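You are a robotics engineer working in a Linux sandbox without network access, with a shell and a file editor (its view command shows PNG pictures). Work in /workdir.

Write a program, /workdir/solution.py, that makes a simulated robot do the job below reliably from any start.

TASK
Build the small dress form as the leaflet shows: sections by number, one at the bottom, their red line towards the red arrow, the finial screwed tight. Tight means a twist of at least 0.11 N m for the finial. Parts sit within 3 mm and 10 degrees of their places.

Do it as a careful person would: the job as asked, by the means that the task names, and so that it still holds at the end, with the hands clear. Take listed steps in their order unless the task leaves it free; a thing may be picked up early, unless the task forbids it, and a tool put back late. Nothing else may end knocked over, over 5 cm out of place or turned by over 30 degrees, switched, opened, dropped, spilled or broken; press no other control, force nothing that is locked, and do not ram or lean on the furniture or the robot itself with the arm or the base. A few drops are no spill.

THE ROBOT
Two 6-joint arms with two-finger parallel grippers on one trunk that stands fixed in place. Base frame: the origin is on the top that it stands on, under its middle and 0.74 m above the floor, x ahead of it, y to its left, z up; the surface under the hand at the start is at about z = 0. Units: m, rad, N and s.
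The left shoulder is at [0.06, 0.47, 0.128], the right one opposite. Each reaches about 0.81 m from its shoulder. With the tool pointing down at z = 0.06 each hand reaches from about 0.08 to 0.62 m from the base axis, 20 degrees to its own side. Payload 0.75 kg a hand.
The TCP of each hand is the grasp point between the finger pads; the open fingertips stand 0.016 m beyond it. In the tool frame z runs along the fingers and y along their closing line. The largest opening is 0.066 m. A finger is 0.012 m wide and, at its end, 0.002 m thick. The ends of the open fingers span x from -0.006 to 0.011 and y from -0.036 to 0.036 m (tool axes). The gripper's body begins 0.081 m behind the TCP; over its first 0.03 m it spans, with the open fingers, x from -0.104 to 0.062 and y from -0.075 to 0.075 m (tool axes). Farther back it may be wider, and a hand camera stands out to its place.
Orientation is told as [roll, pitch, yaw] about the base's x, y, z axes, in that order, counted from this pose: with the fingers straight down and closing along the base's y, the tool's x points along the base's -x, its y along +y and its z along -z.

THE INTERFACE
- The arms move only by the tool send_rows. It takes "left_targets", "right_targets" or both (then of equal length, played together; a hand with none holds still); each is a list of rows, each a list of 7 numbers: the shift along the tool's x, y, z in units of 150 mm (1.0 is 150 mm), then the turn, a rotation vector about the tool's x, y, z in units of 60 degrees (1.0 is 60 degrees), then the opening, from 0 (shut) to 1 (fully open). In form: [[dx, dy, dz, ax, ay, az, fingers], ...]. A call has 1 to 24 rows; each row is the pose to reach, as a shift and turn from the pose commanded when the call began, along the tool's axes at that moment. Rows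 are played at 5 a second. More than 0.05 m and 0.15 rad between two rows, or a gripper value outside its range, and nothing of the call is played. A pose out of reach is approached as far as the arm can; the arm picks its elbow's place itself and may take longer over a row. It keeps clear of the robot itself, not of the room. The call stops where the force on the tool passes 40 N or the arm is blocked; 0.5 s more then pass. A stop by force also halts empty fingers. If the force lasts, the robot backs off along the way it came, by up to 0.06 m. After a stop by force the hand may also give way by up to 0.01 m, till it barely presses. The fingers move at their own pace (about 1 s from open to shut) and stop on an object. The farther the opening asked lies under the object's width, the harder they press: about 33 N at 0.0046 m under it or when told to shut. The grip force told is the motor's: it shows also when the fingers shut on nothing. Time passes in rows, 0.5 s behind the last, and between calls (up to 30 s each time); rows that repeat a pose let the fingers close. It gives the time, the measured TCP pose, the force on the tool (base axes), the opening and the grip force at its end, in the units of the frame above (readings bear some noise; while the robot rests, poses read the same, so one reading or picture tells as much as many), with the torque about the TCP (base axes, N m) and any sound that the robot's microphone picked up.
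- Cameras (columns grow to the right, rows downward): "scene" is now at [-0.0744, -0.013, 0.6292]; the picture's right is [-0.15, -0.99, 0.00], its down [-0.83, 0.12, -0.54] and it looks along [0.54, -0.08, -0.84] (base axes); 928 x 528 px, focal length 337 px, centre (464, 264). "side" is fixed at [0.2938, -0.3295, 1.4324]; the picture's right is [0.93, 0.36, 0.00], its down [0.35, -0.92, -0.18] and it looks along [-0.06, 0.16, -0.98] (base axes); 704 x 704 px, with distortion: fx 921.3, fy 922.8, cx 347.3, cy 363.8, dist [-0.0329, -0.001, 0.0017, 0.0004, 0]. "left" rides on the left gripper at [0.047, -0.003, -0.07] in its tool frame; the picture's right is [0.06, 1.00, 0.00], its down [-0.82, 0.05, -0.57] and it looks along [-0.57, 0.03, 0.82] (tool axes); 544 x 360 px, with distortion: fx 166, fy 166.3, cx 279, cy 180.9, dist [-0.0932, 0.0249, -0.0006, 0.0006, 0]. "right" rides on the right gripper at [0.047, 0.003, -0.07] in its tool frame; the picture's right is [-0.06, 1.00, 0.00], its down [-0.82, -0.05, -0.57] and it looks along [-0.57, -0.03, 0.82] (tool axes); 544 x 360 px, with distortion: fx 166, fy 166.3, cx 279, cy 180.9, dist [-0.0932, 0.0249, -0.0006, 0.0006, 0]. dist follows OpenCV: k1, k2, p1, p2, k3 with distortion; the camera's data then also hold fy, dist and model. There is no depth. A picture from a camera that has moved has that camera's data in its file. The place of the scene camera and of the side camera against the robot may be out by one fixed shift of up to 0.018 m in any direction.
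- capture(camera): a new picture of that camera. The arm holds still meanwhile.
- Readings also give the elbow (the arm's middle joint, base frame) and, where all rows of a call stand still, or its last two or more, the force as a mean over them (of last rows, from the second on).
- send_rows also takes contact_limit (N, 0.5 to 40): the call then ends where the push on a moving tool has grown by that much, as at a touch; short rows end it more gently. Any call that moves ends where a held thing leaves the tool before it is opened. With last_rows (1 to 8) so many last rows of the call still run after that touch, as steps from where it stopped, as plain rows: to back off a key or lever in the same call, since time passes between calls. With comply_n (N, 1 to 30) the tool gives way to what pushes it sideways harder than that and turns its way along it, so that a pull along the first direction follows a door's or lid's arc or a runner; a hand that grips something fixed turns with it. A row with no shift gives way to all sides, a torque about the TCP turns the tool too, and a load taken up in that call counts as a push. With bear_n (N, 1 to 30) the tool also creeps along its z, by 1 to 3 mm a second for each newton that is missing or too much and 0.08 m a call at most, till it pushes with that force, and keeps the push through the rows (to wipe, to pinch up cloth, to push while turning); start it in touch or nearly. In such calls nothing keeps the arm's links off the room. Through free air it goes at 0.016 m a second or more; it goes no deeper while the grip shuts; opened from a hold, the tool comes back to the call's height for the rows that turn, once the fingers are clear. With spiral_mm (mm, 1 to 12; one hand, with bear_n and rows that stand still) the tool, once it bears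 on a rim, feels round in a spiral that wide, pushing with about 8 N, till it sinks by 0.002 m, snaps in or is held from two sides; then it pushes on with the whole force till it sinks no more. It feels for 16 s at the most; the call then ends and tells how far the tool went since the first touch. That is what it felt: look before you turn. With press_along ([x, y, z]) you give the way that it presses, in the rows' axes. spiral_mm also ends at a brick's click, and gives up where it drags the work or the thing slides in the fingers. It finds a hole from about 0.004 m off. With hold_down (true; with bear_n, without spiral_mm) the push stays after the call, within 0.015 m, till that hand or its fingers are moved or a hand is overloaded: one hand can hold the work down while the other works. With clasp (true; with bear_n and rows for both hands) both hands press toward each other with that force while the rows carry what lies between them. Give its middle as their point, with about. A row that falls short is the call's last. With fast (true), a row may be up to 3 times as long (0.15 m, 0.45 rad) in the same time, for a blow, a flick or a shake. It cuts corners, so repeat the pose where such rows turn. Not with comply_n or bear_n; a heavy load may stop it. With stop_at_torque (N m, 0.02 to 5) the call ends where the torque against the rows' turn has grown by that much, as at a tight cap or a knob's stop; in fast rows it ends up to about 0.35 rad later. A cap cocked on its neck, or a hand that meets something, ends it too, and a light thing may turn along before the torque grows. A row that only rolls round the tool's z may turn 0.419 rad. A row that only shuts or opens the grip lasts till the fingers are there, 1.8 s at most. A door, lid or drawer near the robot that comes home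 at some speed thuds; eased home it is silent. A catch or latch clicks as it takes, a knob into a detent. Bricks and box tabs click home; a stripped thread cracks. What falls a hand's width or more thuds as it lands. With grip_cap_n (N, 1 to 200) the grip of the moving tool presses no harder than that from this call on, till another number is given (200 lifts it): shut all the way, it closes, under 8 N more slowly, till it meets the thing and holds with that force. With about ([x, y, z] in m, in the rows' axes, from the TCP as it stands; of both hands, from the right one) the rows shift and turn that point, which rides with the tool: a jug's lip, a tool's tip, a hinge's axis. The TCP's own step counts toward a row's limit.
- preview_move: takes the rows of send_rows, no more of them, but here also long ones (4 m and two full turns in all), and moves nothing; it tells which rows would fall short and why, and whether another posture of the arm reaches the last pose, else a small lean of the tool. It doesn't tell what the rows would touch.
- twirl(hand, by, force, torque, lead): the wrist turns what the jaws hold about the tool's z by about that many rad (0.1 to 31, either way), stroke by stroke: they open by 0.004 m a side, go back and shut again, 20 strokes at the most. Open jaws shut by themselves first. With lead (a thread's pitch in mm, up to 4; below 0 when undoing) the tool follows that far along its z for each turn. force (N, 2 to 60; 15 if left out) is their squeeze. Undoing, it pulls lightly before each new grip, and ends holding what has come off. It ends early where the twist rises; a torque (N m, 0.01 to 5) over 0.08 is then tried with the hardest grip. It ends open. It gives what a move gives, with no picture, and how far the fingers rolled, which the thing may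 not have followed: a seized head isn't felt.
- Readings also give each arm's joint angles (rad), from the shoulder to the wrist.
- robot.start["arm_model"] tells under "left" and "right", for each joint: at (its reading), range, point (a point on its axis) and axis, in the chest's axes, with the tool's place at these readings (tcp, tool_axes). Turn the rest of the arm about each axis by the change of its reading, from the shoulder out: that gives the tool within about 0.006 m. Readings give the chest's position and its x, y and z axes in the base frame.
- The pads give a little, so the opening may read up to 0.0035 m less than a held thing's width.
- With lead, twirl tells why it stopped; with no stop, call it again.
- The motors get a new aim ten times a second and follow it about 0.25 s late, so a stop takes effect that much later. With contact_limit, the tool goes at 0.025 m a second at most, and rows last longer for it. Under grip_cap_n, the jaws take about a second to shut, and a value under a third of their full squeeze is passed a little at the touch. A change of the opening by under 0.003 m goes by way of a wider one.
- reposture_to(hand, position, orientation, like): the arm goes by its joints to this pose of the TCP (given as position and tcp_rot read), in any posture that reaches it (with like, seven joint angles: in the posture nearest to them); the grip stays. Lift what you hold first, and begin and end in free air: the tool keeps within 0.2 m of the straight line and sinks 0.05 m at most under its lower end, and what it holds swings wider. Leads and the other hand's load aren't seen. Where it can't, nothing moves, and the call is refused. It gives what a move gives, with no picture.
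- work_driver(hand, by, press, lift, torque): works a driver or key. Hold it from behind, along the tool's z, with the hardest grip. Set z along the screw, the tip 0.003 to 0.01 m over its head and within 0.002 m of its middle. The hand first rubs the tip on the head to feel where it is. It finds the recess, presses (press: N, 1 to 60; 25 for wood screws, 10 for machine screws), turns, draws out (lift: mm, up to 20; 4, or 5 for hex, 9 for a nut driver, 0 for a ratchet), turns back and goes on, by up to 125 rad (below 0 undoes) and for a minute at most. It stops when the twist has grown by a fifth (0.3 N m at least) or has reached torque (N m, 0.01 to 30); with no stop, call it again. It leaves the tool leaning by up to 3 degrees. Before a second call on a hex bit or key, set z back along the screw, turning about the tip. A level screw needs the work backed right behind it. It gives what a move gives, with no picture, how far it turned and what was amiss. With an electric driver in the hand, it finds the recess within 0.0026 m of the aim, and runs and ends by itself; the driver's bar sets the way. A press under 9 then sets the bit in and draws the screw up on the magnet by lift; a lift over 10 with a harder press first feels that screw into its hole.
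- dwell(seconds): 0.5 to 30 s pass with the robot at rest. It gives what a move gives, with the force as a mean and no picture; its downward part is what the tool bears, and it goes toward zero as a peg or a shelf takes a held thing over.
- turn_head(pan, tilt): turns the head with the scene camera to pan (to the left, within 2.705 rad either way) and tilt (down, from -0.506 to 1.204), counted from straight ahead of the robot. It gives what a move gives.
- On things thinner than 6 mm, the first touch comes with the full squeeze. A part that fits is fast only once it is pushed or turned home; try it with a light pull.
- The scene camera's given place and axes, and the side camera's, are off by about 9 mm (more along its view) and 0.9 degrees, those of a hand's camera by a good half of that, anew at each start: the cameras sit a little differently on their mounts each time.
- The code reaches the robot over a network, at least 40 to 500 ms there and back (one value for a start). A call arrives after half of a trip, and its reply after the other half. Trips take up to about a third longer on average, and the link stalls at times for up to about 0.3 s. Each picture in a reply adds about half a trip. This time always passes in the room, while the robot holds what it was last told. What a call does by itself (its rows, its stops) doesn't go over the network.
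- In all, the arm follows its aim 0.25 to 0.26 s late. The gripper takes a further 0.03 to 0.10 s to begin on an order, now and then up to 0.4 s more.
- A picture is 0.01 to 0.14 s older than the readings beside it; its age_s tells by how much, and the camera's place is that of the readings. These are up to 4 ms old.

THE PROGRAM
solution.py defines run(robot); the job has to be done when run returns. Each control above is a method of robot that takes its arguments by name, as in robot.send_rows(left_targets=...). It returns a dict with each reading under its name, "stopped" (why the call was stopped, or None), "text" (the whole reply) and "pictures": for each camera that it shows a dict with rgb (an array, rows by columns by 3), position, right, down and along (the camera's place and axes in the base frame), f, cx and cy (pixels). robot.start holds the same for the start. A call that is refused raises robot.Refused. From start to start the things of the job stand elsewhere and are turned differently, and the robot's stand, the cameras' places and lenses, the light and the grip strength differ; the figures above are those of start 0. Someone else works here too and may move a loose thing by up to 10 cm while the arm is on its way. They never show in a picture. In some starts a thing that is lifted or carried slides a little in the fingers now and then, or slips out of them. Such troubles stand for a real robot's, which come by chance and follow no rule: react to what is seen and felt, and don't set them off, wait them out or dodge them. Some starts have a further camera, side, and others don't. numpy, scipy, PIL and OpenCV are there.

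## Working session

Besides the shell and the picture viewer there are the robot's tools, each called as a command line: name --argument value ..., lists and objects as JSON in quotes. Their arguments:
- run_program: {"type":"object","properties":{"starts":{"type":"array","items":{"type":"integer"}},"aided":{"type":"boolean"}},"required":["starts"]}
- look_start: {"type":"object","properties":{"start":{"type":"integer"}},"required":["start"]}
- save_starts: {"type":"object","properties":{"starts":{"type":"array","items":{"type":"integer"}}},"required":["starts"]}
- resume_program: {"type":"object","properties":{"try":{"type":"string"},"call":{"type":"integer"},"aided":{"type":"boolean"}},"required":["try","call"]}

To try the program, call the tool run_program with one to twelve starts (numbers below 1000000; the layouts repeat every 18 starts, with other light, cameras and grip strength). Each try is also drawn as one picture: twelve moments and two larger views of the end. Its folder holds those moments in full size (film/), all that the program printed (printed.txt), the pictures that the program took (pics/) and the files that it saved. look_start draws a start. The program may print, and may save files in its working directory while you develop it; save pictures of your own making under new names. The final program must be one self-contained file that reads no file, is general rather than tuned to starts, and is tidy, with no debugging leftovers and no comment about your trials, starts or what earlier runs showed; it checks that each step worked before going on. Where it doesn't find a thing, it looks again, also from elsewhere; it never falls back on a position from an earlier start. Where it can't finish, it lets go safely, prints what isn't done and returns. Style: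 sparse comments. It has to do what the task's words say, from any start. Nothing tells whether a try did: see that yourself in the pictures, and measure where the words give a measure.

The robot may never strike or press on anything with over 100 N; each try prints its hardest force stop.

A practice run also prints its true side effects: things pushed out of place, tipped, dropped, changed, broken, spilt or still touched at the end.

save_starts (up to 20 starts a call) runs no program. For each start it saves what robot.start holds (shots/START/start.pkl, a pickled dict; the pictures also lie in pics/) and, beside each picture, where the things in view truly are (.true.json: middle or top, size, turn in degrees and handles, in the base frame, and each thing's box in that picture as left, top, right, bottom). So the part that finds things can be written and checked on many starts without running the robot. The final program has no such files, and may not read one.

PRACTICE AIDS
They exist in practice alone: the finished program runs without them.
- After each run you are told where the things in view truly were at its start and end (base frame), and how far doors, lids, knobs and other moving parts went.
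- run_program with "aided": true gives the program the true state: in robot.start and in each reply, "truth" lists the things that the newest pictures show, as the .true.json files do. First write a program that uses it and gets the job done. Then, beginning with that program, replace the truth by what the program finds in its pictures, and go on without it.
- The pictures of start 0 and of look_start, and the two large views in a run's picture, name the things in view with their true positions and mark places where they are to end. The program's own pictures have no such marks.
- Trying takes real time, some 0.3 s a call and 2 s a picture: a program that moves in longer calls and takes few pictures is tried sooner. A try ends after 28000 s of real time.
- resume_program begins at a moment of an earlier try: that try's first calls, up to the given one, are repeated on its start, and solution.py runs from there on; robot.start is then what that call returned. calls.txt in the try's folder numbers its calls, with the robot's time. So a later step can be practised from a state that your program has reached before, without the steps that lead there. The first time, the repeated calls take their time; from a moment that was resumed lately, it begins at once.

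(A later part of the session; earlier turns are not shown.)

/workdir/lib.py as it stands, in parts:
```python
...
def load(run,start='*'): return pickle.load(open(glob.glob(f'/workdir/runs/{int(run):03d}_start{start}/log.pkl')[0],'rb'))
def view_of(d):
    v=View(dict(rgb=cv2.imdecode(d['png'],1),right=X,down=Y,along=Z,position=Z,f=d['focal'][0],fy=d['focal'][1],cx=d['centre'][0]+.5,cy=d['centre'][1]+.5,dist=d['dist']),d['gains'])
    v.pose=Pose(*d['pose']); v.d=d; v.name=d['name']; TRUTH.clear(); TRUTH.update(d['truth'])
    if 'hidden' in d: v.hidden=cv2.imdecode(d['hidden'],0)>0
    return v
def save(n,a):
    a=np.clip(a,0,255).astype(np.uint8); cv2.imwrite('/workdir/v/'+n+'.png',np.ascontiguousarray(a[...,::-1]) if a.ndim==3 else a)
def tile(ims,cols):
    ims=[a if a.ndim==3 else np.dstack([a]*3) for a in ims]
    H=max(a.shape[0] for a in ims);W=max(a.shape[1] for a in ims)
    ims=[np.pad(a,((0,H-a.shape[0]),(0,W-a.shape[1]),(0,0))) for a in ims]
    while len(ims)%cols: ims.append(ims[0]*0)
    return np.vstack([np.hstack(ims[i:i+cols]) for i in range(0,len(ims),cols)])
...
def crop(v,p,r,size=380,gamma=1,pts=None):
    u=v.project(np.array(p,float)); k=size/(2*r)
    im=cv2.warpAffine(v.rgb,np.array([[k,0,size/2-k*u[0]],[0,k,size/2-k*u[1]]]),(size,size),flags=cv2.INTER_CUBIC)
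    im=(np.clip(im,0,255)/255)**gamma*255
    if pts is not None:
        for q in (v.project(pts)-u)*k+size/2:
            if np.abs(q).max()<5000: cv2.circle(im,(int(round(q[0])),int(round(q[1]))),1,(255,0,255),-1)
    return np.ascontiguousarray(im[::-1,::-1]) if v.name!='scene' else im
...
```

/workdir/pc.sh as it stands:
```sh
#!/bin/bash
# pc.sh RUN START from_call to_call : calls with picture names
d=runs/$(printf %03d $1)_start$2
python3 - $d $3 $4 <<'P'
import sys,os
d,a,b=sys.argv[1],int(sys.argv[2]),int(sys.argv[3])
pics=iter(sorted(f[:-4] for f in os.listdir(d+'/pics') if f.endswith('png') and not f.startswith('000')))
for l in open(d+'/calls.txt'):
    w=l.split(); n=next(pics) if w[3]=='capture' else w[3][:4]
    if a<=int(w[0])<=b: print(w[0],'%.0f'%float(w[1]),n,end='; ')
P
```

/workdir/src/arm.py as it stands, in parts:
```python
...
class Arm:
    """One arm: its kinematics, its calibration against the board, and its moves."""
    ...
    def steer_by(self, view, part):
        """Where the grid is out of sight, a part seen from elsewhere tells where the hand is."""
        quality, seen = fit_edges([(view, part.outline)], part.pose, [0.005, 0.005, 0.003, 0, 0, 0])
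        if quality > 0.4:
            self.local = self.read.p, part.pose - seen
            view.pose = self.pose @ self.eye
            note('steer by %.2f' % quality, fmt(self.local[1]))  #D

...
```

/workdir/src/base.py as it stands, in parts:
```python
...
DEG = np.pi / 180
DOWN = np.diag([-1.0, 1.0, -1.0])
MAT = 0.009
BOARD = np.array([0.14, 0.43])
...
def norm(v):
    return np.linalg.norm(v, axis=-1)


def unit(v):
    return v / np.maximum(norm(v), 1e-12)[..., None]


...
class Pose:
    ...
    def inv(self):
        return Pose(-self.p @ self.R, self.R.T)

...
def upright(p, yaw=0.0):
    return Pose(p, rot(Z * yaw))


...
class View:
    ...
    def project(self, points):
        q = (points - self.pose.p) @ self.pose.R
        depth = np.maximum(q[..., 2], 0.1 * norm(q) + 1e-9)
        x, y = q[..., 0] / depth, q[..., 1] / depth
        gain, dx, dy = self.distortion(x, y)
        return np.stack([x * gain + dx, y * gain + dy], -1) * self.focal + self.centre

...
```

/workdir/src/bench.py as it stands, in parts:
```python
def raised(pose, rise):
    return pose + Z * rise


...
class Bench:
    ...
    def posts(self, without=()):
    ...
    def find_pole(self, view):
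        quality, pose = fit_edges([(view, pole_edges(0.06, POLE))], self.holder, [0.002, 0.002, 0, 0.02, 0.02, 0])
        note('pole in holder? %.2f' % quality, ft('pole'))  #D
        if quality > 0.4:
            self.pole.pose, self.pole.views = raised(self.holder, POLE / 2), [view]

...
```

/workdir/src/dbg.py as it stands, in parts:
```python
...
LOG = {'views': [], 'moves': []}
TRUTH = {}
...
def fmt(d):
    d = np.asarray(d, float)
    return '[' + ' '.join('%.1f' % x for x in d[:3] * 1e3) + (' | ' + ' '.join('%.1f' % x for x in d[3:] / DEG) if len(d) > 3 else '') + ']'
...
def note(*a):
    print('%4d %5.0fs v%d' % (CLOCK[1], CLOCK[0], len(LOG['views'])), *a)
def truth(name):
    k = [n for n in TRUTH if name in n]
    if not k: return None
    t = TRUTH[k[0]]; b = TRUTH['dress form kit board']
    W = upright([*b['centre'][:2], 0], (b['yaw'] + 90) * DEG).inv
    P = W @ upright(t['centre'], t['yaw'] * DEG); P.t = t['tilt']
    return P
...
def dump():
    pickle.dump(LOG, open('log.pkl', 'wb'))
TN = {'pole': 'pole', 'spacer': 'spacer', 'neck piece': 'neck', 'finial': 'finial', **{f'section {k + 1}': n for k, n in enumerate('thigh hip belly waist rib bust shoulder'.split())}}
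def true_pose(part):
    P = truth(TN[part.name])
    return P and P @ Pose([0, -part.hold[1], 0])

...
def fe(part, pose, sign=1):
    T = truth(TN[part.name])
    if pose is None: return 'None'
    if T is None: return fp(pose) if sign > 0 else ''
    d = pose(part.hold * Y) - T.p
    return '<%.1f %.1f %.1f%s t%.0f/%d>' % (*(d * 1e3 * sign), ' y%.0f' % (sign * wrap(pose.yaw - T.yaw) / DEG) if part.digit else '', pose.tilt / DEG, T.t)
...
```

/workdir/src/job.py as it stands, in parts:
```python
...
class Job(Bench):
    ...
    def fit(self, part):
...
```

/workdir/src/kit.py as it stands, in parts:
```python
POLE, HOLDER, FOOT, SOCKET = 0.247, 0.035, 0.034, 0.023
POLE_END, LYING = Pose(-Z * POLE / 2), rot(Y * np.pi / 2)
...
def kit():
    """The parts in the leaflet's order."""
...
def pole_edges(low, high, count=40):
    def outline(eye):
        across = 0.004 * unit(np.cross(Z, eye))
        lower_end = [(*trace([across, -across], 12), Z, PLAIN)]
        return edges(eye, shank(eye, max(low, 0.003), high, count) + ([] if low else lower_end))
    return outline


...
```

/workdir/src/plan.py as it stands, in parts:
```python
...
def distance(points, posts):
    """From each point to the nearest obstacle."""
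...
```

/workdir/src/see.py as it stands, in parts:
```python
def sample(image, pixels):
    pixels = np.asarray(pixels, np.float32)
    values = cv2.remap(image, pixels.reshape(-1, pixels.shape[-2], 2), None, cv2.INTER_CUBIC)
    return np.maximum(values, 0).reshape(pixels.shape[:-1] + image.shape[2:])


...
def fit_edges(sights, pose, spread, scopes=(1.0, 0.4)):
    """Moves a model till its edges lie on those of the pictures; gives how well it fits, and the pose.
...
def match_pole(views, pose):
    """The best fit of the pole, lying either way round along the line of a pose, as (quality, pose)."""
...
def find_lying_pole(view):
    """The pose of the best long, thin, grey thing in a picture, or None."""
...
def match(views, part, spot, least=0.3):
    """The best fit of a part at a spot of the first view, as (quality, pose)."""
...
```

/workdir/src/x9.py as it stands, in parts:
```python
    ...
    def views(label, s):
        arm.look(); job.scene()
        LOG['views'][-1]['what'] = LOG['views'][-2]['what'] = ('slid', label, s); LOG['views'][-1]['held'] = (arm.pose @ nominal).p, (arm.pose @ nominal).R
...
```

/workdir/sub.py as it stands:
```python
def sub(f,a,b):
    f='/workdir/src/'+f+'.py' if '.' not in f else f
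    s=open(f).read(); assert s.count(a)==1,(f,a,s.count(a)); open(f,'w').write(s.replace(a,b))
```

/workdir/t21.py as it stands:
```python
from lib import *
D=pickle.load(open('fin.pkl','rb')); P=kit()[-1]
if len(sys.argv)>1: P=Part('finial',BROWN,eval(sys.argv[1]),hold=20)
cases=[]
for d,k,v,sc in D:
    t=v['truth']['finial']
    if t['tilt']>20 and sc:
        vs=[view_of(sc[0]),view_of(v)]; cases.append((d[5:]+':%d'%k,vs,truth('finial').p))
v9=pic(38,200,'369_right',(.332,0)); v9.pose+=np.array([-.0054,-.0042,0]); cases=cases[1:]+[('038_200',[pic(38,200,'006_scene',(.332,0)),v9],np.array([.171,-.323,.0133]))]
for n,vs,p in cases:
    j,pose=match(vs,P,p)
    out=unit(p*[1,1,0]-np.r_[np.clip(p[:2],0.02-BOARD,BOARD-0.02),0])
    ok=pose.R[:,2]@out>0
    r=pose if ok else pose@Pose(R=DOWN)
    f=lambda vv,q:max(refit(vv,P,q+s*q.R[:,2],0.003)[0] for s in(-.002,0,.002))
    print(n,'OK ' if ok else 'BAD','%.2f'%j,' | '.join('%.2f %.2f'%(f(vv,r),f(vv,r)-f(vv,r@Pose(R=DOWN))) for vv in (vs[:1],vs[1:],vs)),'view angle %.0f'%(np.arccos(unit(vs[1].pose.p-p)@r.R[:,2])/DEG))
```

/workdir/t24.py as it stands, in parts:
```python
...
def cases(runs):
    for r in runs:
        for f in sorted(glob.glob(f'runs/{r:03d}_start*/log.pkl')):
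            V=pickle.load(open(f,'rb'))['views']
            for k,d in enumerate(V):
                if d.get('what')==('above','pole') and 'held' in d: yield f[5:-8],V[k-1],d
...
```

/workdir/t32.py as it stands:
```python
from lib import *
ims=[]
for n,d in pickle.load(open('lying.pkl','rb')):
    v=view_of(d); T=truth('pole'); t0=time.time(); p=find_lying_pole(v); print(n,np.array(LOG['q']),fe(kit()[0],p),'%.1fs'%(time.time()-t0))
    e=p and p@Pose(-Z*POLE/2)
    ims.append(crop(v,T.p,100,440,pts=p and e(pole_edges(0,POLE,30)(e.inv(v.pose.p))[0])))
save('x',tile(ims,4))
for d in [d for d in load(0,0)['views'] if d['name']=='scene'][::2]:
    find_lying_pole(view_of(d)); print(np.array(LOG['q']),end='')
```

View /workdir/v/x.png

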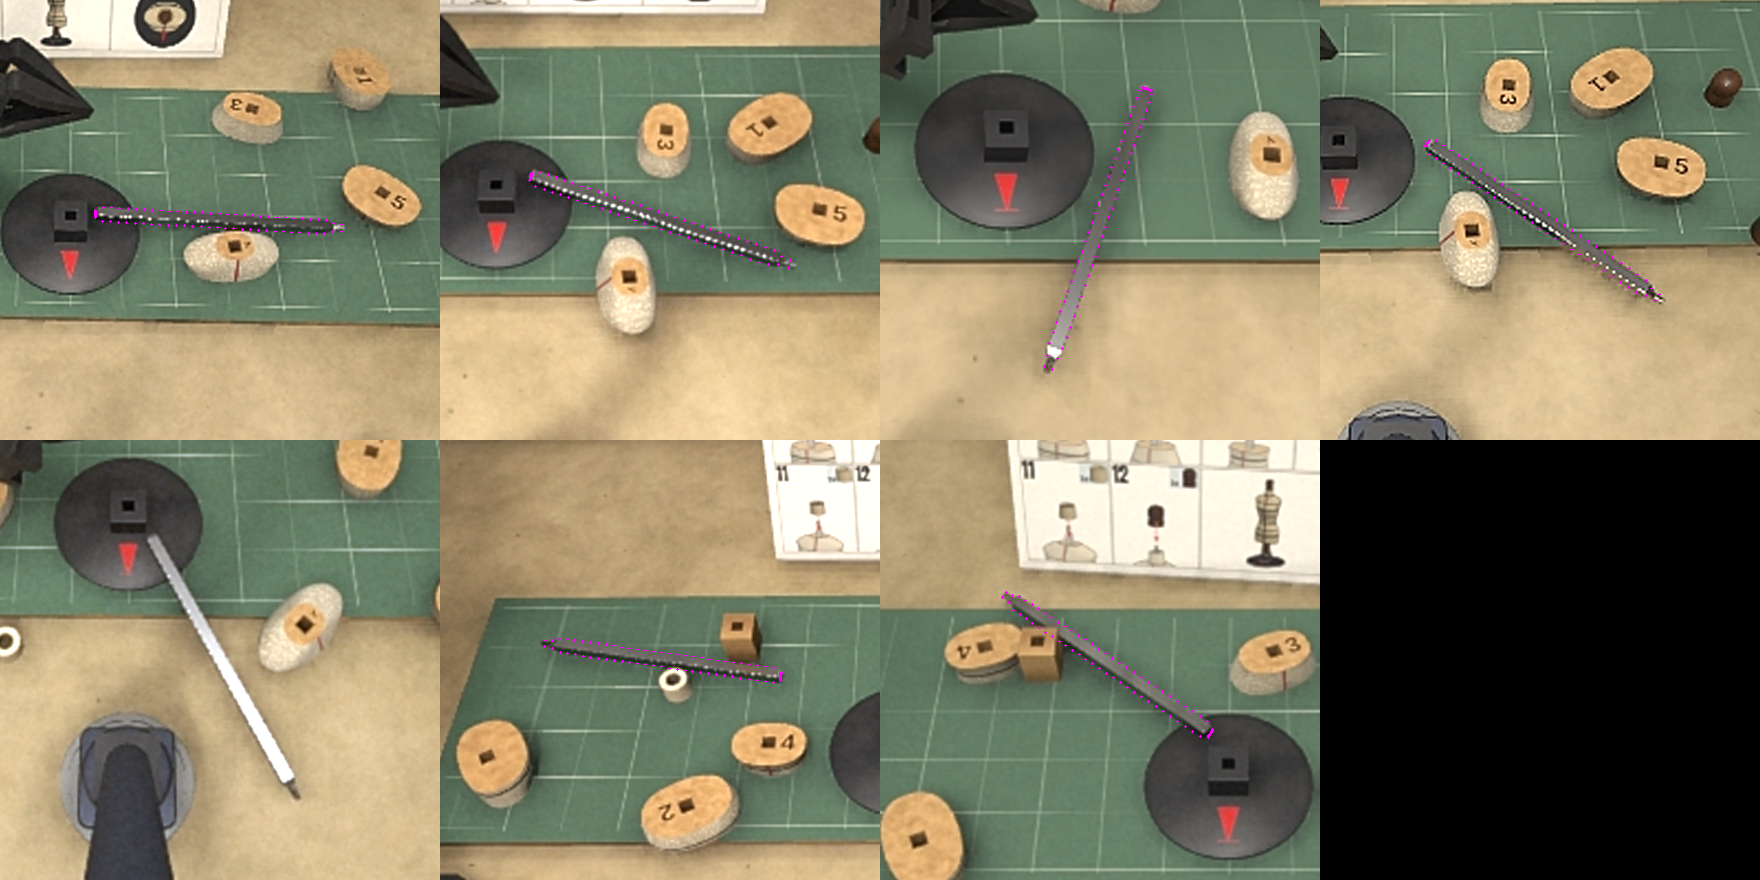

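```bash
cd /workdir && python3 - <<'E'
from sub import sub
sub('see','''    grey = np.uint8(np.ptp(np.log(sample(view.rgb, view.project(places)) + 8), axis=-1) < 0.15)
''','''    grey = np.uint8((np.log(sample(view.rgb, view.project(places)) + 8) @ [[1, -1], [0, 2], [-1, -1]]).max(-1) < 0.16)
''')
sub('see','''def find_lying_pole(view):
    """The pose of the best long, thin, grey thing in a picture, or None."""''','''def find_lying_pole(view, taken):
    """The pose of the best long, thin, grey thing that a picture shows beside some known obstacles, or None."""''')
sub('see','''        if 0.1 < max(size) < 0.27 and 0.007 < min(size) < 0.022:
            lying = upright([*middle, MAT + 0.007], (angle + 90 * (size[0] < size[1])) * DEG) @ Pose(R=LYING)
''','''        lying = upright([*middle, MAT + 0.007], (angle + 90 * (size[0] < size[1])) * DEG) @ Pose(R=LYING)
        if 0.1 < max(size) < 0.27 and 0.007 < min(size) < 0.025 and distance(lying.p, taken) > 0:
''')
sub('bench','''        if self.pole not in fixed and not self.pole.pose:
            self.find_pole(view)
        loose''','''        strays, self.strays = self.strays, []
        if self.pole not in fixed and not self.pole.pose:
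            self.find_pole(view)
        loose''')
sub('bench','''        strays, self.strays = self.strays, []
        loads''','''        loads''')
sub('bench','''        quality, pose = fit_edges([(view, pole_edges(0.06, POLE))], self.holder''','''        quality, _ = fit_edges([(view, pole_edges(0.06, POLE))], self.holder''')
sub('bench','''        if quality > 0.4:
            self.pole.pose, self.pole.views = raised(self.holder, POLE / 2), [view]
''','''        self.pole.pose = raised(self.holder, POLE / 2) if quality > 0.4 else find_lying_pole(view, self.posts())
        self.pole.views = [view]
''')
sub('bench','''        if part is self.pole:
            _, self.holder = fit_edges([(v, holder_edges) for v in part.views], self.holder, [0.002, 0.002, 0, 0, 0, 0])
            part.pose = raised(self.holder, POLE / 2)
            return
''','''        if part is self.pole:
            return self.inspect_pole(part.views)
''')
sub('bench','''    def view_form(self):''','''    def inspect_pole(self, views):
        if self.pole.pose.tilt < 0.8:
            _, self.holder = fit_edges([(view, holder_edges) for view in views], self.holder, [0.002, 0.002, 0, 0, 0, 0])
            self.pole.pose = raised(self.holder, POLE / 2)
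        else:
            LOG['q'] = []  #D
            quality, pose = match_pole(views, self.pole.pose)
            note('inspect pole', np.round(LOG['q'], 2), fe(self.pole, pose))  #D
            self.pole.pose = pose if quality > 0.3 else None

    def view_form(self):''')
sub('job',"            if part.pose.tilt < 4 * DEG:","            if part.pose.tilt < 4 * DEG or part is self.pole:")
E
sed -i 's/find_lying_pole(v)/find_lying_pole(v,[])/; s/find_lying_pole(view_of(d))/find_lying_pole(view_of(d),[])/' t32.py; OMP_NUM_THREADS=1 python3 t32.py; grep -h "pole in holder" runs/0*/printed.txt | head -20
OMP_NUM_THREADS=1 python3 t21.py; OMP_NUM_THREADS=1 python3 t21.py "[(0,12.7),(6.5,12.6),(12,12),(18,13),(24,13.2),(29,10.6),(32,5.8)]"
```

```text
41_203 [0.61 0.63 0.53 0.54] <3.0 -1.8 -5.8 t90/93> 1.0s
41_152 [0.58 0.59] <1.4 2.2 -0.8 t90/93> 0.4s
41_123 [0.5  0.48] <0.2 -0.0 -0.9 t90/90> 0.4s
41_8 [0.58 0.61 0.39 0.39] <2.9 1.5 -0.2 t90/90> 0.9s
41_125 [] None 0.1s
29_152 [0.61 0.59] <1.0 1.6 0.4 t90/90> 0.5s
29_4 [0.55 0.52] <4.0 0.5 -4.0 t90/93> 0.6s
[0.69 0.72][0.55 0.53 0.3  0.29][][0.33 0.32][0.07 0.07][0.34 0.33][0.38 0.39][][][0.56 0.56][0.62 0.62][][][0.54 0.54][0.59 0.57 0.49 0.49][][][0.43 0.43][][][][0.51 0.48][0.57 0.55][][][][][][][0.54 0.52][0.5  0.48][][][0.36 0.35][][][][][][0.36 0.36][][][][][][][][0.58 0.56 0.37 0.37][0.49 0.48]021_start2:68 OK  0.70 0.79 0.00 | 0.62 0.23 | 0.71 0.13 view angle 103
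021_start2:69 OK  0.69 0.79 0.00 | 0.59 0.18 | 0.70 0.11 view angle 86
021_start3:69 OK  0.63 0.75 0.00 | 0.48 0.08 | 0.63 0.05 view angle 78
021_start4:66 OK  0.64 0.77 0.01 | 0.49 0.10 | 0.64 0.07 view angle 83
021_start6:82 OK  0.62 0.70 0.00 | 0.52 0.17 | 0.62 0.10 view angle 103
021_start6:83 OK  0.58 0.70 0.00 | 0.44 0.08 | 0.58 0.06 view angle 79
022_start30:69 OK  0.59 0.72 0.01 | 0.47 0.07 | 0.59 0.04 view angle 108
022_start6:83 OK  0.62 0.69 -0.02 | 0.56 0.19 | 0.63 0.09 view angle 103
022_start6:84 OK  0.57 0.69 -0.02 | 0.43 0.07 | 0.57 0.04 view angle 77
030_start112:66 OK  0.68 0.76 -0.00 | 0.59 0.09 | 0.68 0.05 view angle 104
030_start112:67 OK  0.66 0.76 -0.00 | 0.54 0.06 | 0.66 0.04 view angle 85
030_start156:72 OK  0.62 0.76 0.02 | 0.47 0.05 | 0.62 0.05 view angle 107
031_start102:72 OK  0.62 0.73 0.03 | 0.54 0.09 | 0.62 0.06 view angle 110
031_start110:70 OK  0.73 0.81 -0.00 | 0.65 0.21 | 0.73 0.12 view angle 107
031_start110:71 OK  0.68 0.80 0.00 | 0.54 0.13 | 0.68 0.08 view angle 83
031_start111:72 OK  0.66 0.76 -0.00 | 0.55 0.21 | 0.66 0.12 view angle 104
031_start111:73 OK  0.60 0.76 -0.00 | 0.46 0.07 | 0.60 0.02 view angle 75
031_start114:78 OK  0.66 0.72 -0.01 | 0.58 0.22 | 0.66 0.11 view angle 104
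031_start114:79 OK  0.62 0.72 -0.01 | 0.50 0.12 | 0.62 0.07 view angle 80
034_start120:72 OK  0.60 0.73 0.03 | 0.46 0.11 | 0.61 0.09 view angle 84
034_start128:72 OK  0.67 0.76 0.01 | 0.56 0.16 | 0.67 0.11 view angle 86
034_start129:72 OK  0.66 0.78 0.01 | 0.51 0.05 | 0.66 0.05 view angle 79
034_start130:68 OK  0.70 0.77 -0.00 | 0.62 0.16 | 0.70 0.09 view angle 105
034_start130:69 OK  0.66 0.77 -0.00 | 0.53 0.05 | 0.66 0.04 view angle 84
037_start132:78 OK  0.65 0.72 -0.00 | 0.56 0.24 | 0.65 0.12 view angle 101
037_start132:79 OK  0.61 0.72 -0.00 | 0.49 0.12 | 0.61 0.07 view angle 79
037_start146:70 OK  0.70 0.77 -0.01 | 0.62 0.21 | 0.70 0.11 view angle 104
037_start146:71 OK  0.66 0.77 -0.01 | 0.54 0.11 | 0.66 0.08 view angle 87
039_start200:70 OK  0.68 0.77 -0.01 | 0.59 0.17 | 0.68 0.10 view angle 106
039_start200:71 OK  0.68 0.77 -0.01 | 0.58 0.17 | 0.68 0.09 view angle 82
039_start218:70 OK  0.66 0.77 0.01 | 0.53 0.13 | 0.66 0.08 view angle 86
039_start219:72 OK  0.60 0.73 0.01 | 0.47 0.04 | 0.61 0.04 view angle 81
039_start220:66 OK  0.66 0.80 0.01 | 0.52 0.04 | 0.66 0.03 view angle 86
038_200 OK  0.67 0.77 -0.01 | 0.57 0.20 | 0.67 0.11 view angle 106
021_start2:68 OK  0.71 0.79 -0.01 | 0.62 0.22 | 0.71 0.12 view angle 103
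021_start2:69 OK  0.70 0.79 -0.01 | 0.60 0.15 | 0.70 0.09 view angle 86
021_start3:69 OK  0.64 0.76 0.01 | 0.49 0.06 | 0.64 0.04 view angle 78
021_start4:66 OK  0.64 0.77 -0.00 | 0.50 0.09 | 0.64 0.06 view angle 83
021_start6:82 OK  0.62 0.71 0.00 | 0.52 0.16 | 0.62 0.10 view angle 104
021_start6:83 OK  0.59 0.71 0.00 | 0.45 0.08 | 0.59 0.05 view angle 79
022_start30:69 OK  0.60 0.72 0.01 | 0.49 0.06 | 0.60 0.04 view angle 108
022_start6:83 OK  0.63 0.70 -0.00 | 0.55 0.17 | 0.63 0.09 view angle 103
022_start6:84 OK  0.58 0.70 -0.00 | 0.44 0.06 | 0.58 0.04 view angle 77
030_start112:66 OK  0.69 0.77 -0.01 | 0.59 0.09 | 0.69 0.05 view angle 105
030_start112:67 OK  0.66 0.77 -0.01 | 0.55 0.05 | 0.66 0.03 view angle 85
030_start156:72 OK  0.62 0.76 -0.00 | 0.48 0.05 | 0.62 0.03 view angle 107
031_start102:72 OK  0.62 0.73 0.01 | 0.54 0.07 | 0.62 0.04 view angle 110
031_start110:70 OK  0.74 0.81 -0.01 | 0.66 0.22 | 0.74 0.11 view angle 107
031_start110:71 OK  0.68 0.81 -0.01 | 0.55 0.11 | 0.68 0.06 view angle 83
031_start111:72 OK  0.67 0.77 0.00 | 0.55 0.20 | 0.67 0.11 view angle 104
031_start111:73 OK  0.61 0.77 0.00 | 0.46 0.04 | 0.62 0.02 view angle 75
031_start114:78 OK  0.67 0.73 -0.00 | 0.59 0.22 | 0.67 0.11 view angle 103
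031_start114:79 OK  0.62 0.73 -0.00 | 0.51 0.11 | 0.62 0.07 view angle 80
034_start120:72 OK  0.60 0.73 0.01 | 0.46 0.08 | 0.61 0.07 view angle 84
034_start128:72 OK  0.67 0.76 -0.01 | 0.57 0.14 | 0.67 0.09 view angle 86
034_start129:72 OK  0.67 0.79 0.00 | 0.52 0.04 | 0.67 0.04 view angle 79
034_start130:68 OK  0.71 0.77 -0.00 | 0.64 0.16 | 0.71 0.08 view angle 105
034_start130:69 OK  0.67 0.77 -0.00 | 0.56 0.05 | 0.67 0.03 view angle 85
037_start132:78 OK  0.65 0.73 -0.01 | 0.57 0.22 | 0.65 0.11 view angle 101
037_start132:79 OK  0.61 0.73 -0.01 | 0.49 0.11 | 0.62 0.06 view angle 79
037_start146:70 OK  0.70 0.77 -0.01 | 0.62 0.22 | 0.70 0.11 view angle 104
037_start146:71 OK  0.67 0.77 -0.01 | 0.55 0.09 | 0.67 0.07 view angle 87
039_start200:70 OK  0.69 0.78 -0.01 | 0.60 0.16 | 0.69 0.09 view angle 106
039_start200:71 OK  0.68 0.78 -0.01 | 0.58 0.14 | 0.69 0.08 view angle 82
039_start218:70 OK  0.66 0.77 -0.01 | 0.53 0.10 | 0.66 0.07 view angle 86
039_start219:72 OK  0.62 0.74 0.01 | 0.48 0.05 | 0.62 0.04 view angle 81
039_start220:66 OK  0.67 0.80 -0.00 | 0.54 0.03 | 0.67 0.02 view angle 86
038_200 OK  0.68 0.78 -0.02 | 0.58 0.18 | 0.68 0.09 view angle 106
```

```bash
cd /workdir && python3 - <<'E'
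from sub import sub
sub('see','''    grey = np.uint8((np.log(sample(view.rgb, view.project(places)) + 8) @ [[1, -1], [0, 2], [-1, -1]]).max(-1) < 0.16)
''','''    grey = np.uint8(np.ptp(np.log(sample(view.rgb, view.project(places)) + 8), axis=-1) < 0.15)
''')
sub('arm','''        quality, seen = fit_edges([(view, part.outline)], part.pose, [0.005, 0.005, 0.003, 0, 0, 0])
        if quality > 0.4:
            self.local = self.read.p, part.pose - seen
''','''        shifted = lambda view, pose: fit_edges([(view, part.outline)], pose, [0.004, 0.004, 0, 0, 0, 0])[1]
        quality, seen = max((match([view], part, pose(part.mark)) for pose in (part.pose, shifted(view, part.pose))),
                            key=lambda fit: fit[0])
        if quality > 0.4:
            self.local = self.read.p, shifted(part.views[0], seen + (part.pose.p - seen.p) * [1, 1, 0]) - seen
''')
E
cat > t33.py <<'E'
from lib import *
C=[]
for r in (22,30,31,34,37,39):
  for f in sorted(glob.glob(f'runs/{r:03d}_start*/log.pkl')):
    if '030_start114' in f: continue
    V=pickle.load(open(f,'rb'))['views']
    for k,d in enumerate(V):
        w=d.get('what',[0])
        if w[0]=='inspect' and w[1]!='pole' and (d['fit'] is None or norm(d['fit'][0]-d['pose'][0])>.012):
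            get=lambda d:[t for n,t in d['truth'].items() if TN[w[1]] in n]
            sc=[s for s in V[3:k] if s['name']=='scene' and get(s) and norm(np.subtract(get(s)[0]['centre'],get(d)[0]['centre']))<.0015]
            if sc: C.append((f[5:-8]+':%d'%k,w[1],sc[0],d))
pickle.dump(C,open('steer.pkl','wb')); print(len(C))
E
python3 t33.py
cat > t34.py <<'E'
from lib import *
import lib
lib.note=lambda *a:None
class A:
    read=Pose(); eye=Pose()
    @property
    def pose(s): return s.v+s.local[1]
def old(self,view,part):
    quality, seen = fit_edges([(view, part.outline)], part.pose, [0.005, 0.005, 0.003, 0, 0, 0])
    if quality > 0.4:
        self.local = self.read.p, part.pose - seen; view.pose = self.pose @ self.eye
for n,name,sc,d in pickle.load(open('steer.pkl','rb'))[int(sys.argv[1])::2]:
    P=[p for p in kit() if p.name==name][0]; s=view_of(sc); v=view_of(d); T=true_pose(P)
    q,prior=match([s],P,T(P.mark))
    if q<.45: continue
    p=T.p; out=unit(p*[1,1,0]-np.r_[np.clip(p[:2],0.02-BOARD,BOARD-0.02),0]); line=''
    for f,flip in (old,0),(Arm.steer_by,0),(Arm.steer_by,1):
        if flip and not(name=='finial' and prior.tilt>1): continue
        v=view_of(d); a=A(); a.v=v.pose; a.local=0,np.zeros(6); P.pose=prior@Pose(R=DOWN) if flip else prior; P.views=[s,v]
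        f(a,v,P); j,pose=match(P.views,P,P.pose(P.mark)); 
        line+=' |%s %.2f%s%s'%(fmt(a.local[1][:3]),j,fe(P,pose),'BAD' if name=='finial' and pose.R[:,2]@out<-.3 else '')
    print(n[1:].replace('_start',':'),name[0]+name[-1],line)
E
export OMP_NUM_THREADS=1; python3 t34.py 0 >o1 & python3 t34.py 1 > o2; wait; cat o1 o2
```

```text
40
22:15:21 sr  |[-0.2 1.3 0.2] 0.68<0.5 1.0 -0.0 t0/0> |[0.2 1.4 0.0] 0.67<0.7 0.8 -0.4 t0/0>
22:30:48 s5  |[0.3 -0.1 0.1] 0.60<0.7 0.7 0.1 y-1 t0/0> |[0.4 -0.1 0.0] 0.60<0.8 0.6 0.0 y-1 t0/0>
22:34:75 fl  |[-1.4 -0.6 -1.8] 0.70<-0.1 0.2 -0.0 t0/0> |[-2.2 -0.5 0.0] 0.70<-0.8 1.2 1.2 t0/0>
22:5:38 s3  |[-0.2 -0.6 1.5] 0.65<0.0 0.4 -0.0 y-0 t0/0> |[0.6 -0.7 0.0] 0.64<0.6 0.1 -0.6 y-1 t0/0>
22:6:27 s1  |[0.1 0.0 0.2] 0.67<0.7 -0.1 -0.2 y1 t0/0> |[0.2 0.2 0.0] 0.67<0.8 -0.0 -0.1 y1 t0/0>
30:104:74 fl  |[-1.0 -0.4 -1.0] 0.63<0.2 0.3 0.0 t0/0> |[-1.2 -0.4 0.0] 0.63<-0.1 0.8 0.5 t0/0>
30:108:64 s7  |[0.0 0.9 0.2] 0.59<1.0 0.3 -0.1 y-1 t0/0> |[0.2 0.9 0.0] 0.59<1.3 0.2 -0.4 y-1 t0/0>
30:41:21 sr  |[0.4 -3.0 -0.3] 0.63<-0.0 0.4 -0.1 t0/0> |[0.2 -2.7 0.0] 0.63<-0.1 0.6 0.3 t0/0>
31:111:72 fl  |[-1.1 1.8 4.1] 0.67<-0.7 0.1 -0.5 t90/90> |[-0.5 0.4 0.0] 0.66<-0.3 -0.3 -0.9 t90/90> |[-0.6 0.3 0.0] 0.66<-0.3 -0.4 -1.0 t90/90>
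34:113:21 sr  |[0.3 -2.9 0.2] 0.66<-0.2 0.2 0.1 t0/0> |[0.2 -2.8 0.0] 0.66<-0.3 0.4 -0.1 t0/0>
34:117:21 sr  |[0.7 -0.1 0.2] 0.66<0.3 0.8 -0.0 t0/0> |[0.7 -0.2 0.0] 0.66<0.4 0.7 -0.2 t0/0>
34:120:21 sr  |[-0.2 0.9 0.9] 0.62<-0.0 0.0 -0.0 t0/0> |[-0.1 -0.3 0.0] 0.62<0.3 -0.6 -0.6 t0/0>
34:126:21 sr  |[0.8 -0.8 0.2] 0.68<0.8 -0.4 -0.1 t0/0> |[0.7 -0.8 0.0] 0.68<0.9 -0.5 -0.2 t0/0>
34:130:68 fl  |[-0.4 0.2 0.8] 0.70<0.1 1.0 -0.5 t90/90> |[0.1 -0.1 0.0] 0.70<0.5 0.7 -0.8 t90/90> |[0.1 0.0 0.0] 0.70<0.4 0.8 -0.6 t90/90>
37:126:78 fl  |[-0.2 -0.8 -0.9] 0.65<0.2 1.0 0.1 t0/0> |[-0.7 0.0 0.0] 0.65<-0.4 1.5 0.8 t0/0>
37:132:78 fl  |[-0.3 0.2 3.5] 0.66<0.4 0.1 0.4 t90/91> |[0.1 -0.9 0.0] 0.65<0.8 -0.4 0.0 t90/91> |[0.1 -0.9 0.0] 0.65<0.8 -0.4 0.0 t90/91>
37:140:72 fl  |[-2.0 0.7 -2.5] 0.72<-0.1 0.5 0.1 t0/0> |[-3.3 1.8 0.0] 0.70<-1.5 2.5 1.8 t0/0>
37:144:74 fl  |[-1.3 -0.9 -0.7] 0.70<0.3 1.0 -0.1 t0/0> |[-1.5 -0.3 0.0] 0.70<0.0 1.2 0.3 t0/0>
39:203:21 sr  |[6.4 -4.1 -0.9] 0.60<-0.0 0.5 -0.0 t0/0> |[6.3 -3.8 0.0] 0.59<0.1 0.8 0.7 t0/0>
39:216:21 sr  |[0.9 -1.2 0.3] 0.66<0.8 -0.4 0.0 t0/0> |[0.7 -1.1 0.0] 0.67<0.8 -0.4 -0.1 t0/0>
22:25:34 s1  |[0.2 -0.5 1.0] 0.65<0.6 0.3 0.0 y0 t0/0> |[0.7 -0.6 0.0] 0.65<1.0 -0.1 -0.6 y-0 t0/0>
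22:34:38 s2  |[-0.1 -1.0 -0.0] 0.59<0.7 0.5 -0.1 y-0 t0/0> |[-0.2 -1.2 0.0] 0.59<0.7 0.4 -0.1 y-0 t0/0>
22:5:21 sr  |[0.8 -3.2 0.2] 0.64<0.9 0.8 -0.0 t0/0> |[0.9 -3.5 0.0] 0.64<1.1 0.6 -0.2 t0/0>
22:5:50 s5  |[-0.1 0.1 0.7] 0.67<0.6 0.4 -0.1 y1 t0/0> |[0.4 0.2 0.0] 0.67<0.8 0.1 -0.4 y0 t0/0>
22:6:83 fl  |[-1.0 0.3 3.3] 0.64<0.2 0.1 0.4 t90/91> |[-0.5 -0.8 0.0] 0.63<0.6 -0.3 0.1 t90/91> |[-0.5 -0.8 0.0] 0.63<0.6 -0.3 0.1 t90/91>
30:108:21 sr  |[-0.0 -0.3 -0.1] 0.67<0.6 -0.1 -0.0 t0/0> |[-0.1 -0.3 0.0] 0.67<0.5 -0.1 0.1 t0/0>
30:108:74 fl  |[-0.8 -0.6 -1.1] 0.71<-0.2 0.6 -0.1 t0/0> |[-1.1 0.4 0.0] 0.71<-0.7 1.2 0.7 t0/0>
31:106:46 s5  |[0.6 0.3 -0.4] 0.65<0.5 -0.4 -0.2 y-1 t0/0> |[0.4 0.5 0.0] 0.65<0.3 -0.2 0.2 y-1 t0/0>
31:115:21 sr  |[0.3 -1.6 0.5] 0.63<-0.1 0.7 0.1 t0/0> |[0.3 -1.6 0.0] 0.63<0.0 0.6 -0.4 t0/0>
34:113:69 ne  |[-0.3 -0.2 0.0] 0.69<0.0 0.4 -0.1 t0/0> |[-0.2 -0.4 0.0] 0.69<0.2 0.1 -0.2 t0/0>
34:118:21 sr  |[-1.7 1.6 -1.0] 0.59<-0.2 1.1 -0.1 t90/90> |[-2.0 1.6 0.0] 0.59<-0.5 1.3 0.6 t90/90>
34:124:71 fl  |[-1.3 -0.6 -1.7] 0.72<-0.1 0.2 0.0 t0/0> |[-2.1 -0.2 0.0] 0.72<-0.9 1.5 1.2 t0/0>
34:127:78 fl  |[-0.8 0.5 -1.0] 0.71<-0.4 0.9 -0.1 t0/0> |[-1.5 1.2 0.0] 0.70<-0.8 1.2 0.5 t0/0>
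37:126:21 sr  |[0.6 -0.9 0.4] 0.67<0.8 -0.4 0.0 t0/0> |[0.5 -0.9 0.0] 0.67<0.9 -0.4 -0.3 t0/0>
37:131:21 sr  |[0.8 -4.0 0.5] 0.63<0.8 0.3 -0.0 t0/0> |[0.7 -4.2 0.0] 0.63<0.8 0.3 -0.5 t0/0>
37:133:21 sr  |[0.3 -1.7 0.2] 0.60<0.1 0.5 0.1 t0/0> |[0.3 -1.8 0.0] 0.60<0.1 0.4 -0.1 t0/0>
37:144:21 sr  |[0.3 -0.3 -0.2] 0.68<0.9 -0.4 0.0 t0/0> |[-0.1 -0.2 0.0] 0.68<0.7 -0.3 0.3 t0/0>
39:200:70 fl  |[-6.8 0.9 9.1] 0.68<-1.7 0.5 0.7 t90/91> |[-1.1 1.4 0.0] 0.68<-0.4 0.5 0.4 t90/91> |[-1.5 1.3 0.0] 0.68<-0.8 0.4 0.5 t90/91>
39:214:79 fl  |[-2.2 0.5 -2.4] 0.73<-0.1 0.6 0.0 t0/0> |[-3.0 1.1 0.0] 0.71<-1.1 2.3 1.6 t0/0>
39:216:76 fl  |[-0.9 -0.8 -0.3] 0.70<0.2 1.0 0.1 t0/0> |[-1.1 -0.5 0.0] 0.70<-0.0 1.1 0.2 t0/0>
```

```bash
cd /workdir && python3 - <<'E'
from sub import sub
s=open('src/arm.py').read(); a=s.index("        shifted = lambda view"); b=s.index("            view.pose = self.pose @ self.eye\n            note('steer")
s=s[:a]+'''        def shifted(sight, pose, rise):
            return fit_edges([(sight, part.outline)], pose, [0.004, 0.004, rise, 0, 0, 0])[1]

        quality, seen = max((match([view], part, pose(part.mark)) for pose in (part.pose, shifted(view, part.pose, 0))),
                            key=lambda fit: fit[0])
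        if quality > 0.4:
            known = shifted(part.views[0], seen + (part.pose.p - seen.p) * [1, 1, 0], 0)
            self.local = self.read.p, known - shifted(view, seen, 0.002)
'''+s[b:]
open('src/arm.py','w').write(s)
E
sed -i 's/for f,flip in (old,0),/for f,flip in /' t34.py
export OMP_NUM_THREADS=1; python3 t34.py 0 >o1 & python3 t34.py 1 > o2; wait; cat o1 o2 | grep "fl\|203"
```

```text
22:34:75 fl  |[-2.2 0.3 -0.5] 0.70<-0.8 1.4 1.1 t0/0>
30:104:74 fl  |[-1.4 -0.1 -0.3] 0.63<-0.2 0.8 0.5 t0/0>
31:111:72 fl  |[-0.7 1.8 4.4] 0.67<-0.3 -0.1 -0.7 t90/90> |[-0.7 1.7 4.0] 0.67<-0.4 -0.0 -0.7 t90/90>
34:130:68 fl  |[-0.2 -0.0 1.1] 0.71<0.4 0.8 -0.5 t90/90> |[-0.2 0.0 0.6] 0.70<0.3 0.8 -0.6 t90/90>
37:126:78 fl  |[-0.7 -0.2 -0.2] 0.65<-0.3 1.4 0.7 t0/0>
37:132:78 fl  |[0.3 -0.4 2.3] 0.66<0.9 -0.4 0.0 t90/91> |[0.3 -0.4 2.3] 0.66<0.9 -0.4 0.0 t90/91>
37:140:72 fl  |[-3.7 3.9 -1.8] 0.70<-1.6 2.5 1.2 t0/0>
37:144:74 fl  |[-1.7 -0.7 -0.3] 0.70<0.0 1.2 0.3 t0/0>
39:203:21 sr  |[6.5 -3.7 -0.1] 0.59<0.0 0.8 0.7 t0/0>
22:6:83 fl  |[-0.6 -0.5 1.6] 0.64<0.6 -0.2 0.3 t90/91> |[-0.6 -0.5 1.6] 0.64<0.6 -0.2 0.3 t90/91>
30:108:74 fl  |[-1.2 0.0 -0.3] 0.71<-0.6 1.1 0.7 t0/0>
34:124:71 fl  |[-2.1 0.4 -0.5] 0.72<-0.8 1.4 1.0 t0/0>
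34:127:78 fl  |[-1.4 0.8 -0.3] 0.70<-0.8 1.1 0.5 t0/0>
39:200:70 fl  |[-1.2 1.4 0.1] 0.69<-0.4 0.5 0.4 t90/91> |[-1.4 1.3 0.3] 0.69<-0.6 0.5 0.4 t90/91>
39:214:79 fl  |[-3.1 2.2 -0.8] 0.72<-1.1 2.5 1.5 t0/0>
39:216:76 fl  |[-1.0 -0.5 -0.1] 0.70<0.0 1.1 0.3 t0/0>
```

```bash
cd /workdir && python3 - <<'E'
from sub import sub
s=open('src/arm.py').read(); a=s.index("        def shifted(sight"); b=s.index("            view.pose = self.pose @ self.eye\n            note('steer")
s=s[:a]+'''        def shifted(sight, pose, rise):
            return fit_edges([(sight, part.outline)], pose, [0.005, 0.005, rise, 0, 0, 0])

        known = part.pose
        _, close = max((match([view], part, pose(part.mark)) for pose in (known, shifted(view, known, 0)[1])),
                       key=lambda fit: fit[0])
        if close and max(close.tilt, known.tilt) > 0.8:
            _, known = shifted(part.views[0], close + (known.p - close.p) * [1, 1, 0], 0)
        quality, seen = shifted(view, known, 0.003)
        if quality > 0.4:
            self.local = self.read.p, known - seen
'''+s[b:]
open('src/arm.py','w').write(s)
E
cat >> t34.py <<'E'
if sys.argv[1]=='1':
  P=kit()[-1]; s=pic(38,200,'006_scene',(.332,0)); q,prior=match([s],P,np.array([.171,-.323,.0133]))
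  for dx,dy in (0,0),(-5,-4),(-11,-4),(-5,-10),(-5,3),(-10,-9):
   for flip in 0,1:
    v=pic(38,200,'369_right',(.332,0)); v.pose+=np.array([dx,dy,0])/1e3; a=A(); a.v=v.pose; a.local=0,np.zeros(6); P.pose=prior@Pose(R=DOWN) if flip else prior; P.views=[s,v]
    Arm.steer_by(a,v,P); j,pose=match(P.views,P,P.pose(P.mark)); print('fl',dx,dy,fmt(a.local[1][:3]),'%.2f'%j,fmt(pose.p),pose.R[:,2])
E
export OMP_NUM_THREADS=1; python3 t34.py 0 >o1 & python3 t34.py 1 > o2; wait; cat o1 o2 | grep "fl\|203\|t90"
```

```text
22:34:75 fl  |[-1.4 -0.6 -1.8] 0.70<-0.1 0.2 -0.0 t0/0>
30:104:74 fl  |[-1.0 -0.4 -1.0] 0.63<0.2 0.3 0.0 t0/0>
31:111:72 fl  |[-0.7 1.9 4.7] 0.67<-0.4 -0.1 -0.7 t90/90> |[-0.6 3.0 7.1] 0.68<-0.3 -0.3 -0.8 t90/90>
34:130:68 fl  |[0.0 0.0 0.5] 0.70<0.4 0.8 -0.7 t90/90> |[-0.2 -0.0 1.1] 0.70<0.4 0.8 -0.6 t90/90>
37:126:78 fl  |[-0.2 -0.8 -0.9] 0.65<0.2 1.0 0.1 t0/0>
37:132:78 fl  |[0.2 -0.2 3.2] 0.66<0.8 -0.3 0.1 t90/91> |[0.2 -0.2 3.2] 0.66<0.8 -0.3 0.1 t90/91>
37:140:72 fl  |[-2.0 0.7 -2.5] 0.72<-0.1 0.5 0.1 t0/0>
37:144:74 fl  |[-1.3 -0.9 -0.7] 0.70<0.3 1.0 -0.1 t0/0>
39:203:21 sr  |[6.4 -4.1 -0.9] 0.60<-0.0 0.5 -0.0 t0/0>
22:6:83 fl  |[-0.5 -0.0 2.8] 0.64<0.7 -0.2 0.3 t90/91> |[-0.5 -0.0 2.8] 0.64<0.7 -0.2 0.3 t90/91>
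30:108:74 fl  |[-0.8 -0.6 -1.1] 0.71<-0.2 0.6 -0.1 t0/0>
34:118:21 sr  |[-2.2 1.9 -0.2] 0.59<-0.7 1.7 0.4 t90/90>
34:124:71 fl  |[-1.3 -0.6 -1.7] 0.72<-0.1 0.2 0.0 t0/0>
34:127:78 fl  |[-0.8 0.5 -1.0] 0.71<-0.4 0.9 -0.1 t0/0>
39:200:70 fl  |[-1.3 1.3 0.4] 0.68<-0.6 0.4 0.5 t90/91> |[-1.5 1.2 0.7] 0.68<-0.7 0.5 0.5 t90/91>
39:214:79 fl  |[-2.2 0.5 -2.4] 0.73<-0.1 0.6 0.0 t0/0>
39:216:76 fl  |[-0.9 -0.8 -0.3] 0.70<0.2 1.0 0.1 t0/0>
fl 0 0 [2.2 -3.2 -1.8] 0.61 [164.1 -322.1 13.7] [-1.  0.  0.]
fl 0 0 [2.4 -3.2 -2.2] 0.61 [164.2 -322.1 13.7] [-1.    0.01 -0.  ]
fl -5 -4 [-2.3 0.5 5.3] 0.68 [170.9 -322.4 13.3] [ 1.   -0.02 -0.  ]
fl -5 -4 [-2.0 0.3 4.6] 0.68 [170.8 -322.5 13.3] [ 1.   -0.03 -0.  ]
fl -11 -4 [3.9 0.4 5.0] 0.68 [170.7 -322.4 13.3] [ 1.   -0.03 -0.  ]
fl -11 -4 [3.9 0.4 5.0] 0.68 [170.7 -322.4 13.3] [ 1.   -0.03 -0.  ]
fl -5 -10 [7.3 6.8 -0.7] 0.61 [164.2 -322.0 13.6] [-1. -0. -0.]
fl -5 -10 [-0.9 6.4 1.8] 0.67 [171.0 -322.5 13.1] [ 1. -0. -0.]
fl -5 3 [-1.1 -6.4 2.1] 0.67 [170.9 -322.2 13.2] [ 1. -0. -0.]
fl -5 3 [-0.8 -6.7 2.1] 0.67 [171.3 -322.5 13.1] [ 1.   -0.01 -0.  ]
fl -10 -9 [2.7 5.2 5.4] 0.68 [170.8 -322.5 13.3] [ 1.   -0.04 -0.  ]
fl -10 -9 [2.7 5.3 5.5] 0.68 [171.1 -322.6 13.2] [ 1.   -0.02 -0.  ]
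```

```bash
cd /workdir && cat > t35.py <<'E'
from lib import *
C=[]
for r,s in [(29,104),(29,152),(29,123),(29,4),(39,209),(34,126)]:
    V=load(r,s)['views']
    for P in kit()[2:9]:
        sc=[];cl=[]
        for k,d in enumerate(V):
            TRUTH.clear();TRUTH.update(d['truth']); T=truth(TN[P.name]) if 'dress form kit board' in TRUTH else None
            if T and T.t>150:
                q=Pose(*d['pose']).inv(T.p)
                if d['name']=='scene': sc.append(d)
                elif q[2]>0 and abs(q[0]/q[2])<1.3 and -1<q[1]/q[2]<0.1: cl.append((norm(q),k,d))
        if sc: C.append((f'{r}_{s}',P.name,sc[min(1,len(sc)-1)],[d for *_,d in sorted(cl)[:1]]))
pickle.dump(C,open('flip.pkl','wb'))
ims=[]
for n,name,sc,cl in C:
    for d in [sc]+cl:
        v=view_of(d); T=truth(TN[name]); print(n,name,d['name'],T.t); ims.append(crop(v,T.p,0.07*v.focal[0]/v.pose.inv(T.p)[2],260))
save('x',tile(ims,6))
E
python3 t35.py; ./pc.sh 38 200 365 520 | tr ';' '\n' | grep "right\|left" | tr '\n' ';'
```

```text
29_104 section 3 scene 180
29_104 section 3 right 180
29_104 section 7 scene 180
29_104 section 7 right 180
29_152 section 3 scene 180
29_152 section 3 right 180
29_152 section 6 scene 180
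29_152 section 6 left 180
29_123 section 1 scene 180
29_123 section 1 right 180
29_123 section 6 scene 180
29_123 section 6 left 180
29_4 section 2 scene 180
29_4 section 2 left 180
39_209 section 7 scene 180
39_209 section 7 right 180
365 828 399_right; 371 843 405_right; 379 860 413_left; 383 873 417_right; 392 891 426_left; 396 902 430_right; 405 921 439_left; 410 935 444_right; 420 955 454_left; 424 967 458_right; 428 979 462_right; 433 990 467_right; 442 1005 476_left; 446 1016 480_right; 455 1033 489_left; 459 1044 493_right; 468 1061 502_left; 472 1071 506_right; 481 1088 515_left; 486 1101 520_right; 496 1120 530_left; 498 1124 532_left; 500 1128 534_left; 502 1133 536_left; 504 1138 538_left; 509 1149 543_right; 513 1162 547_right;
```

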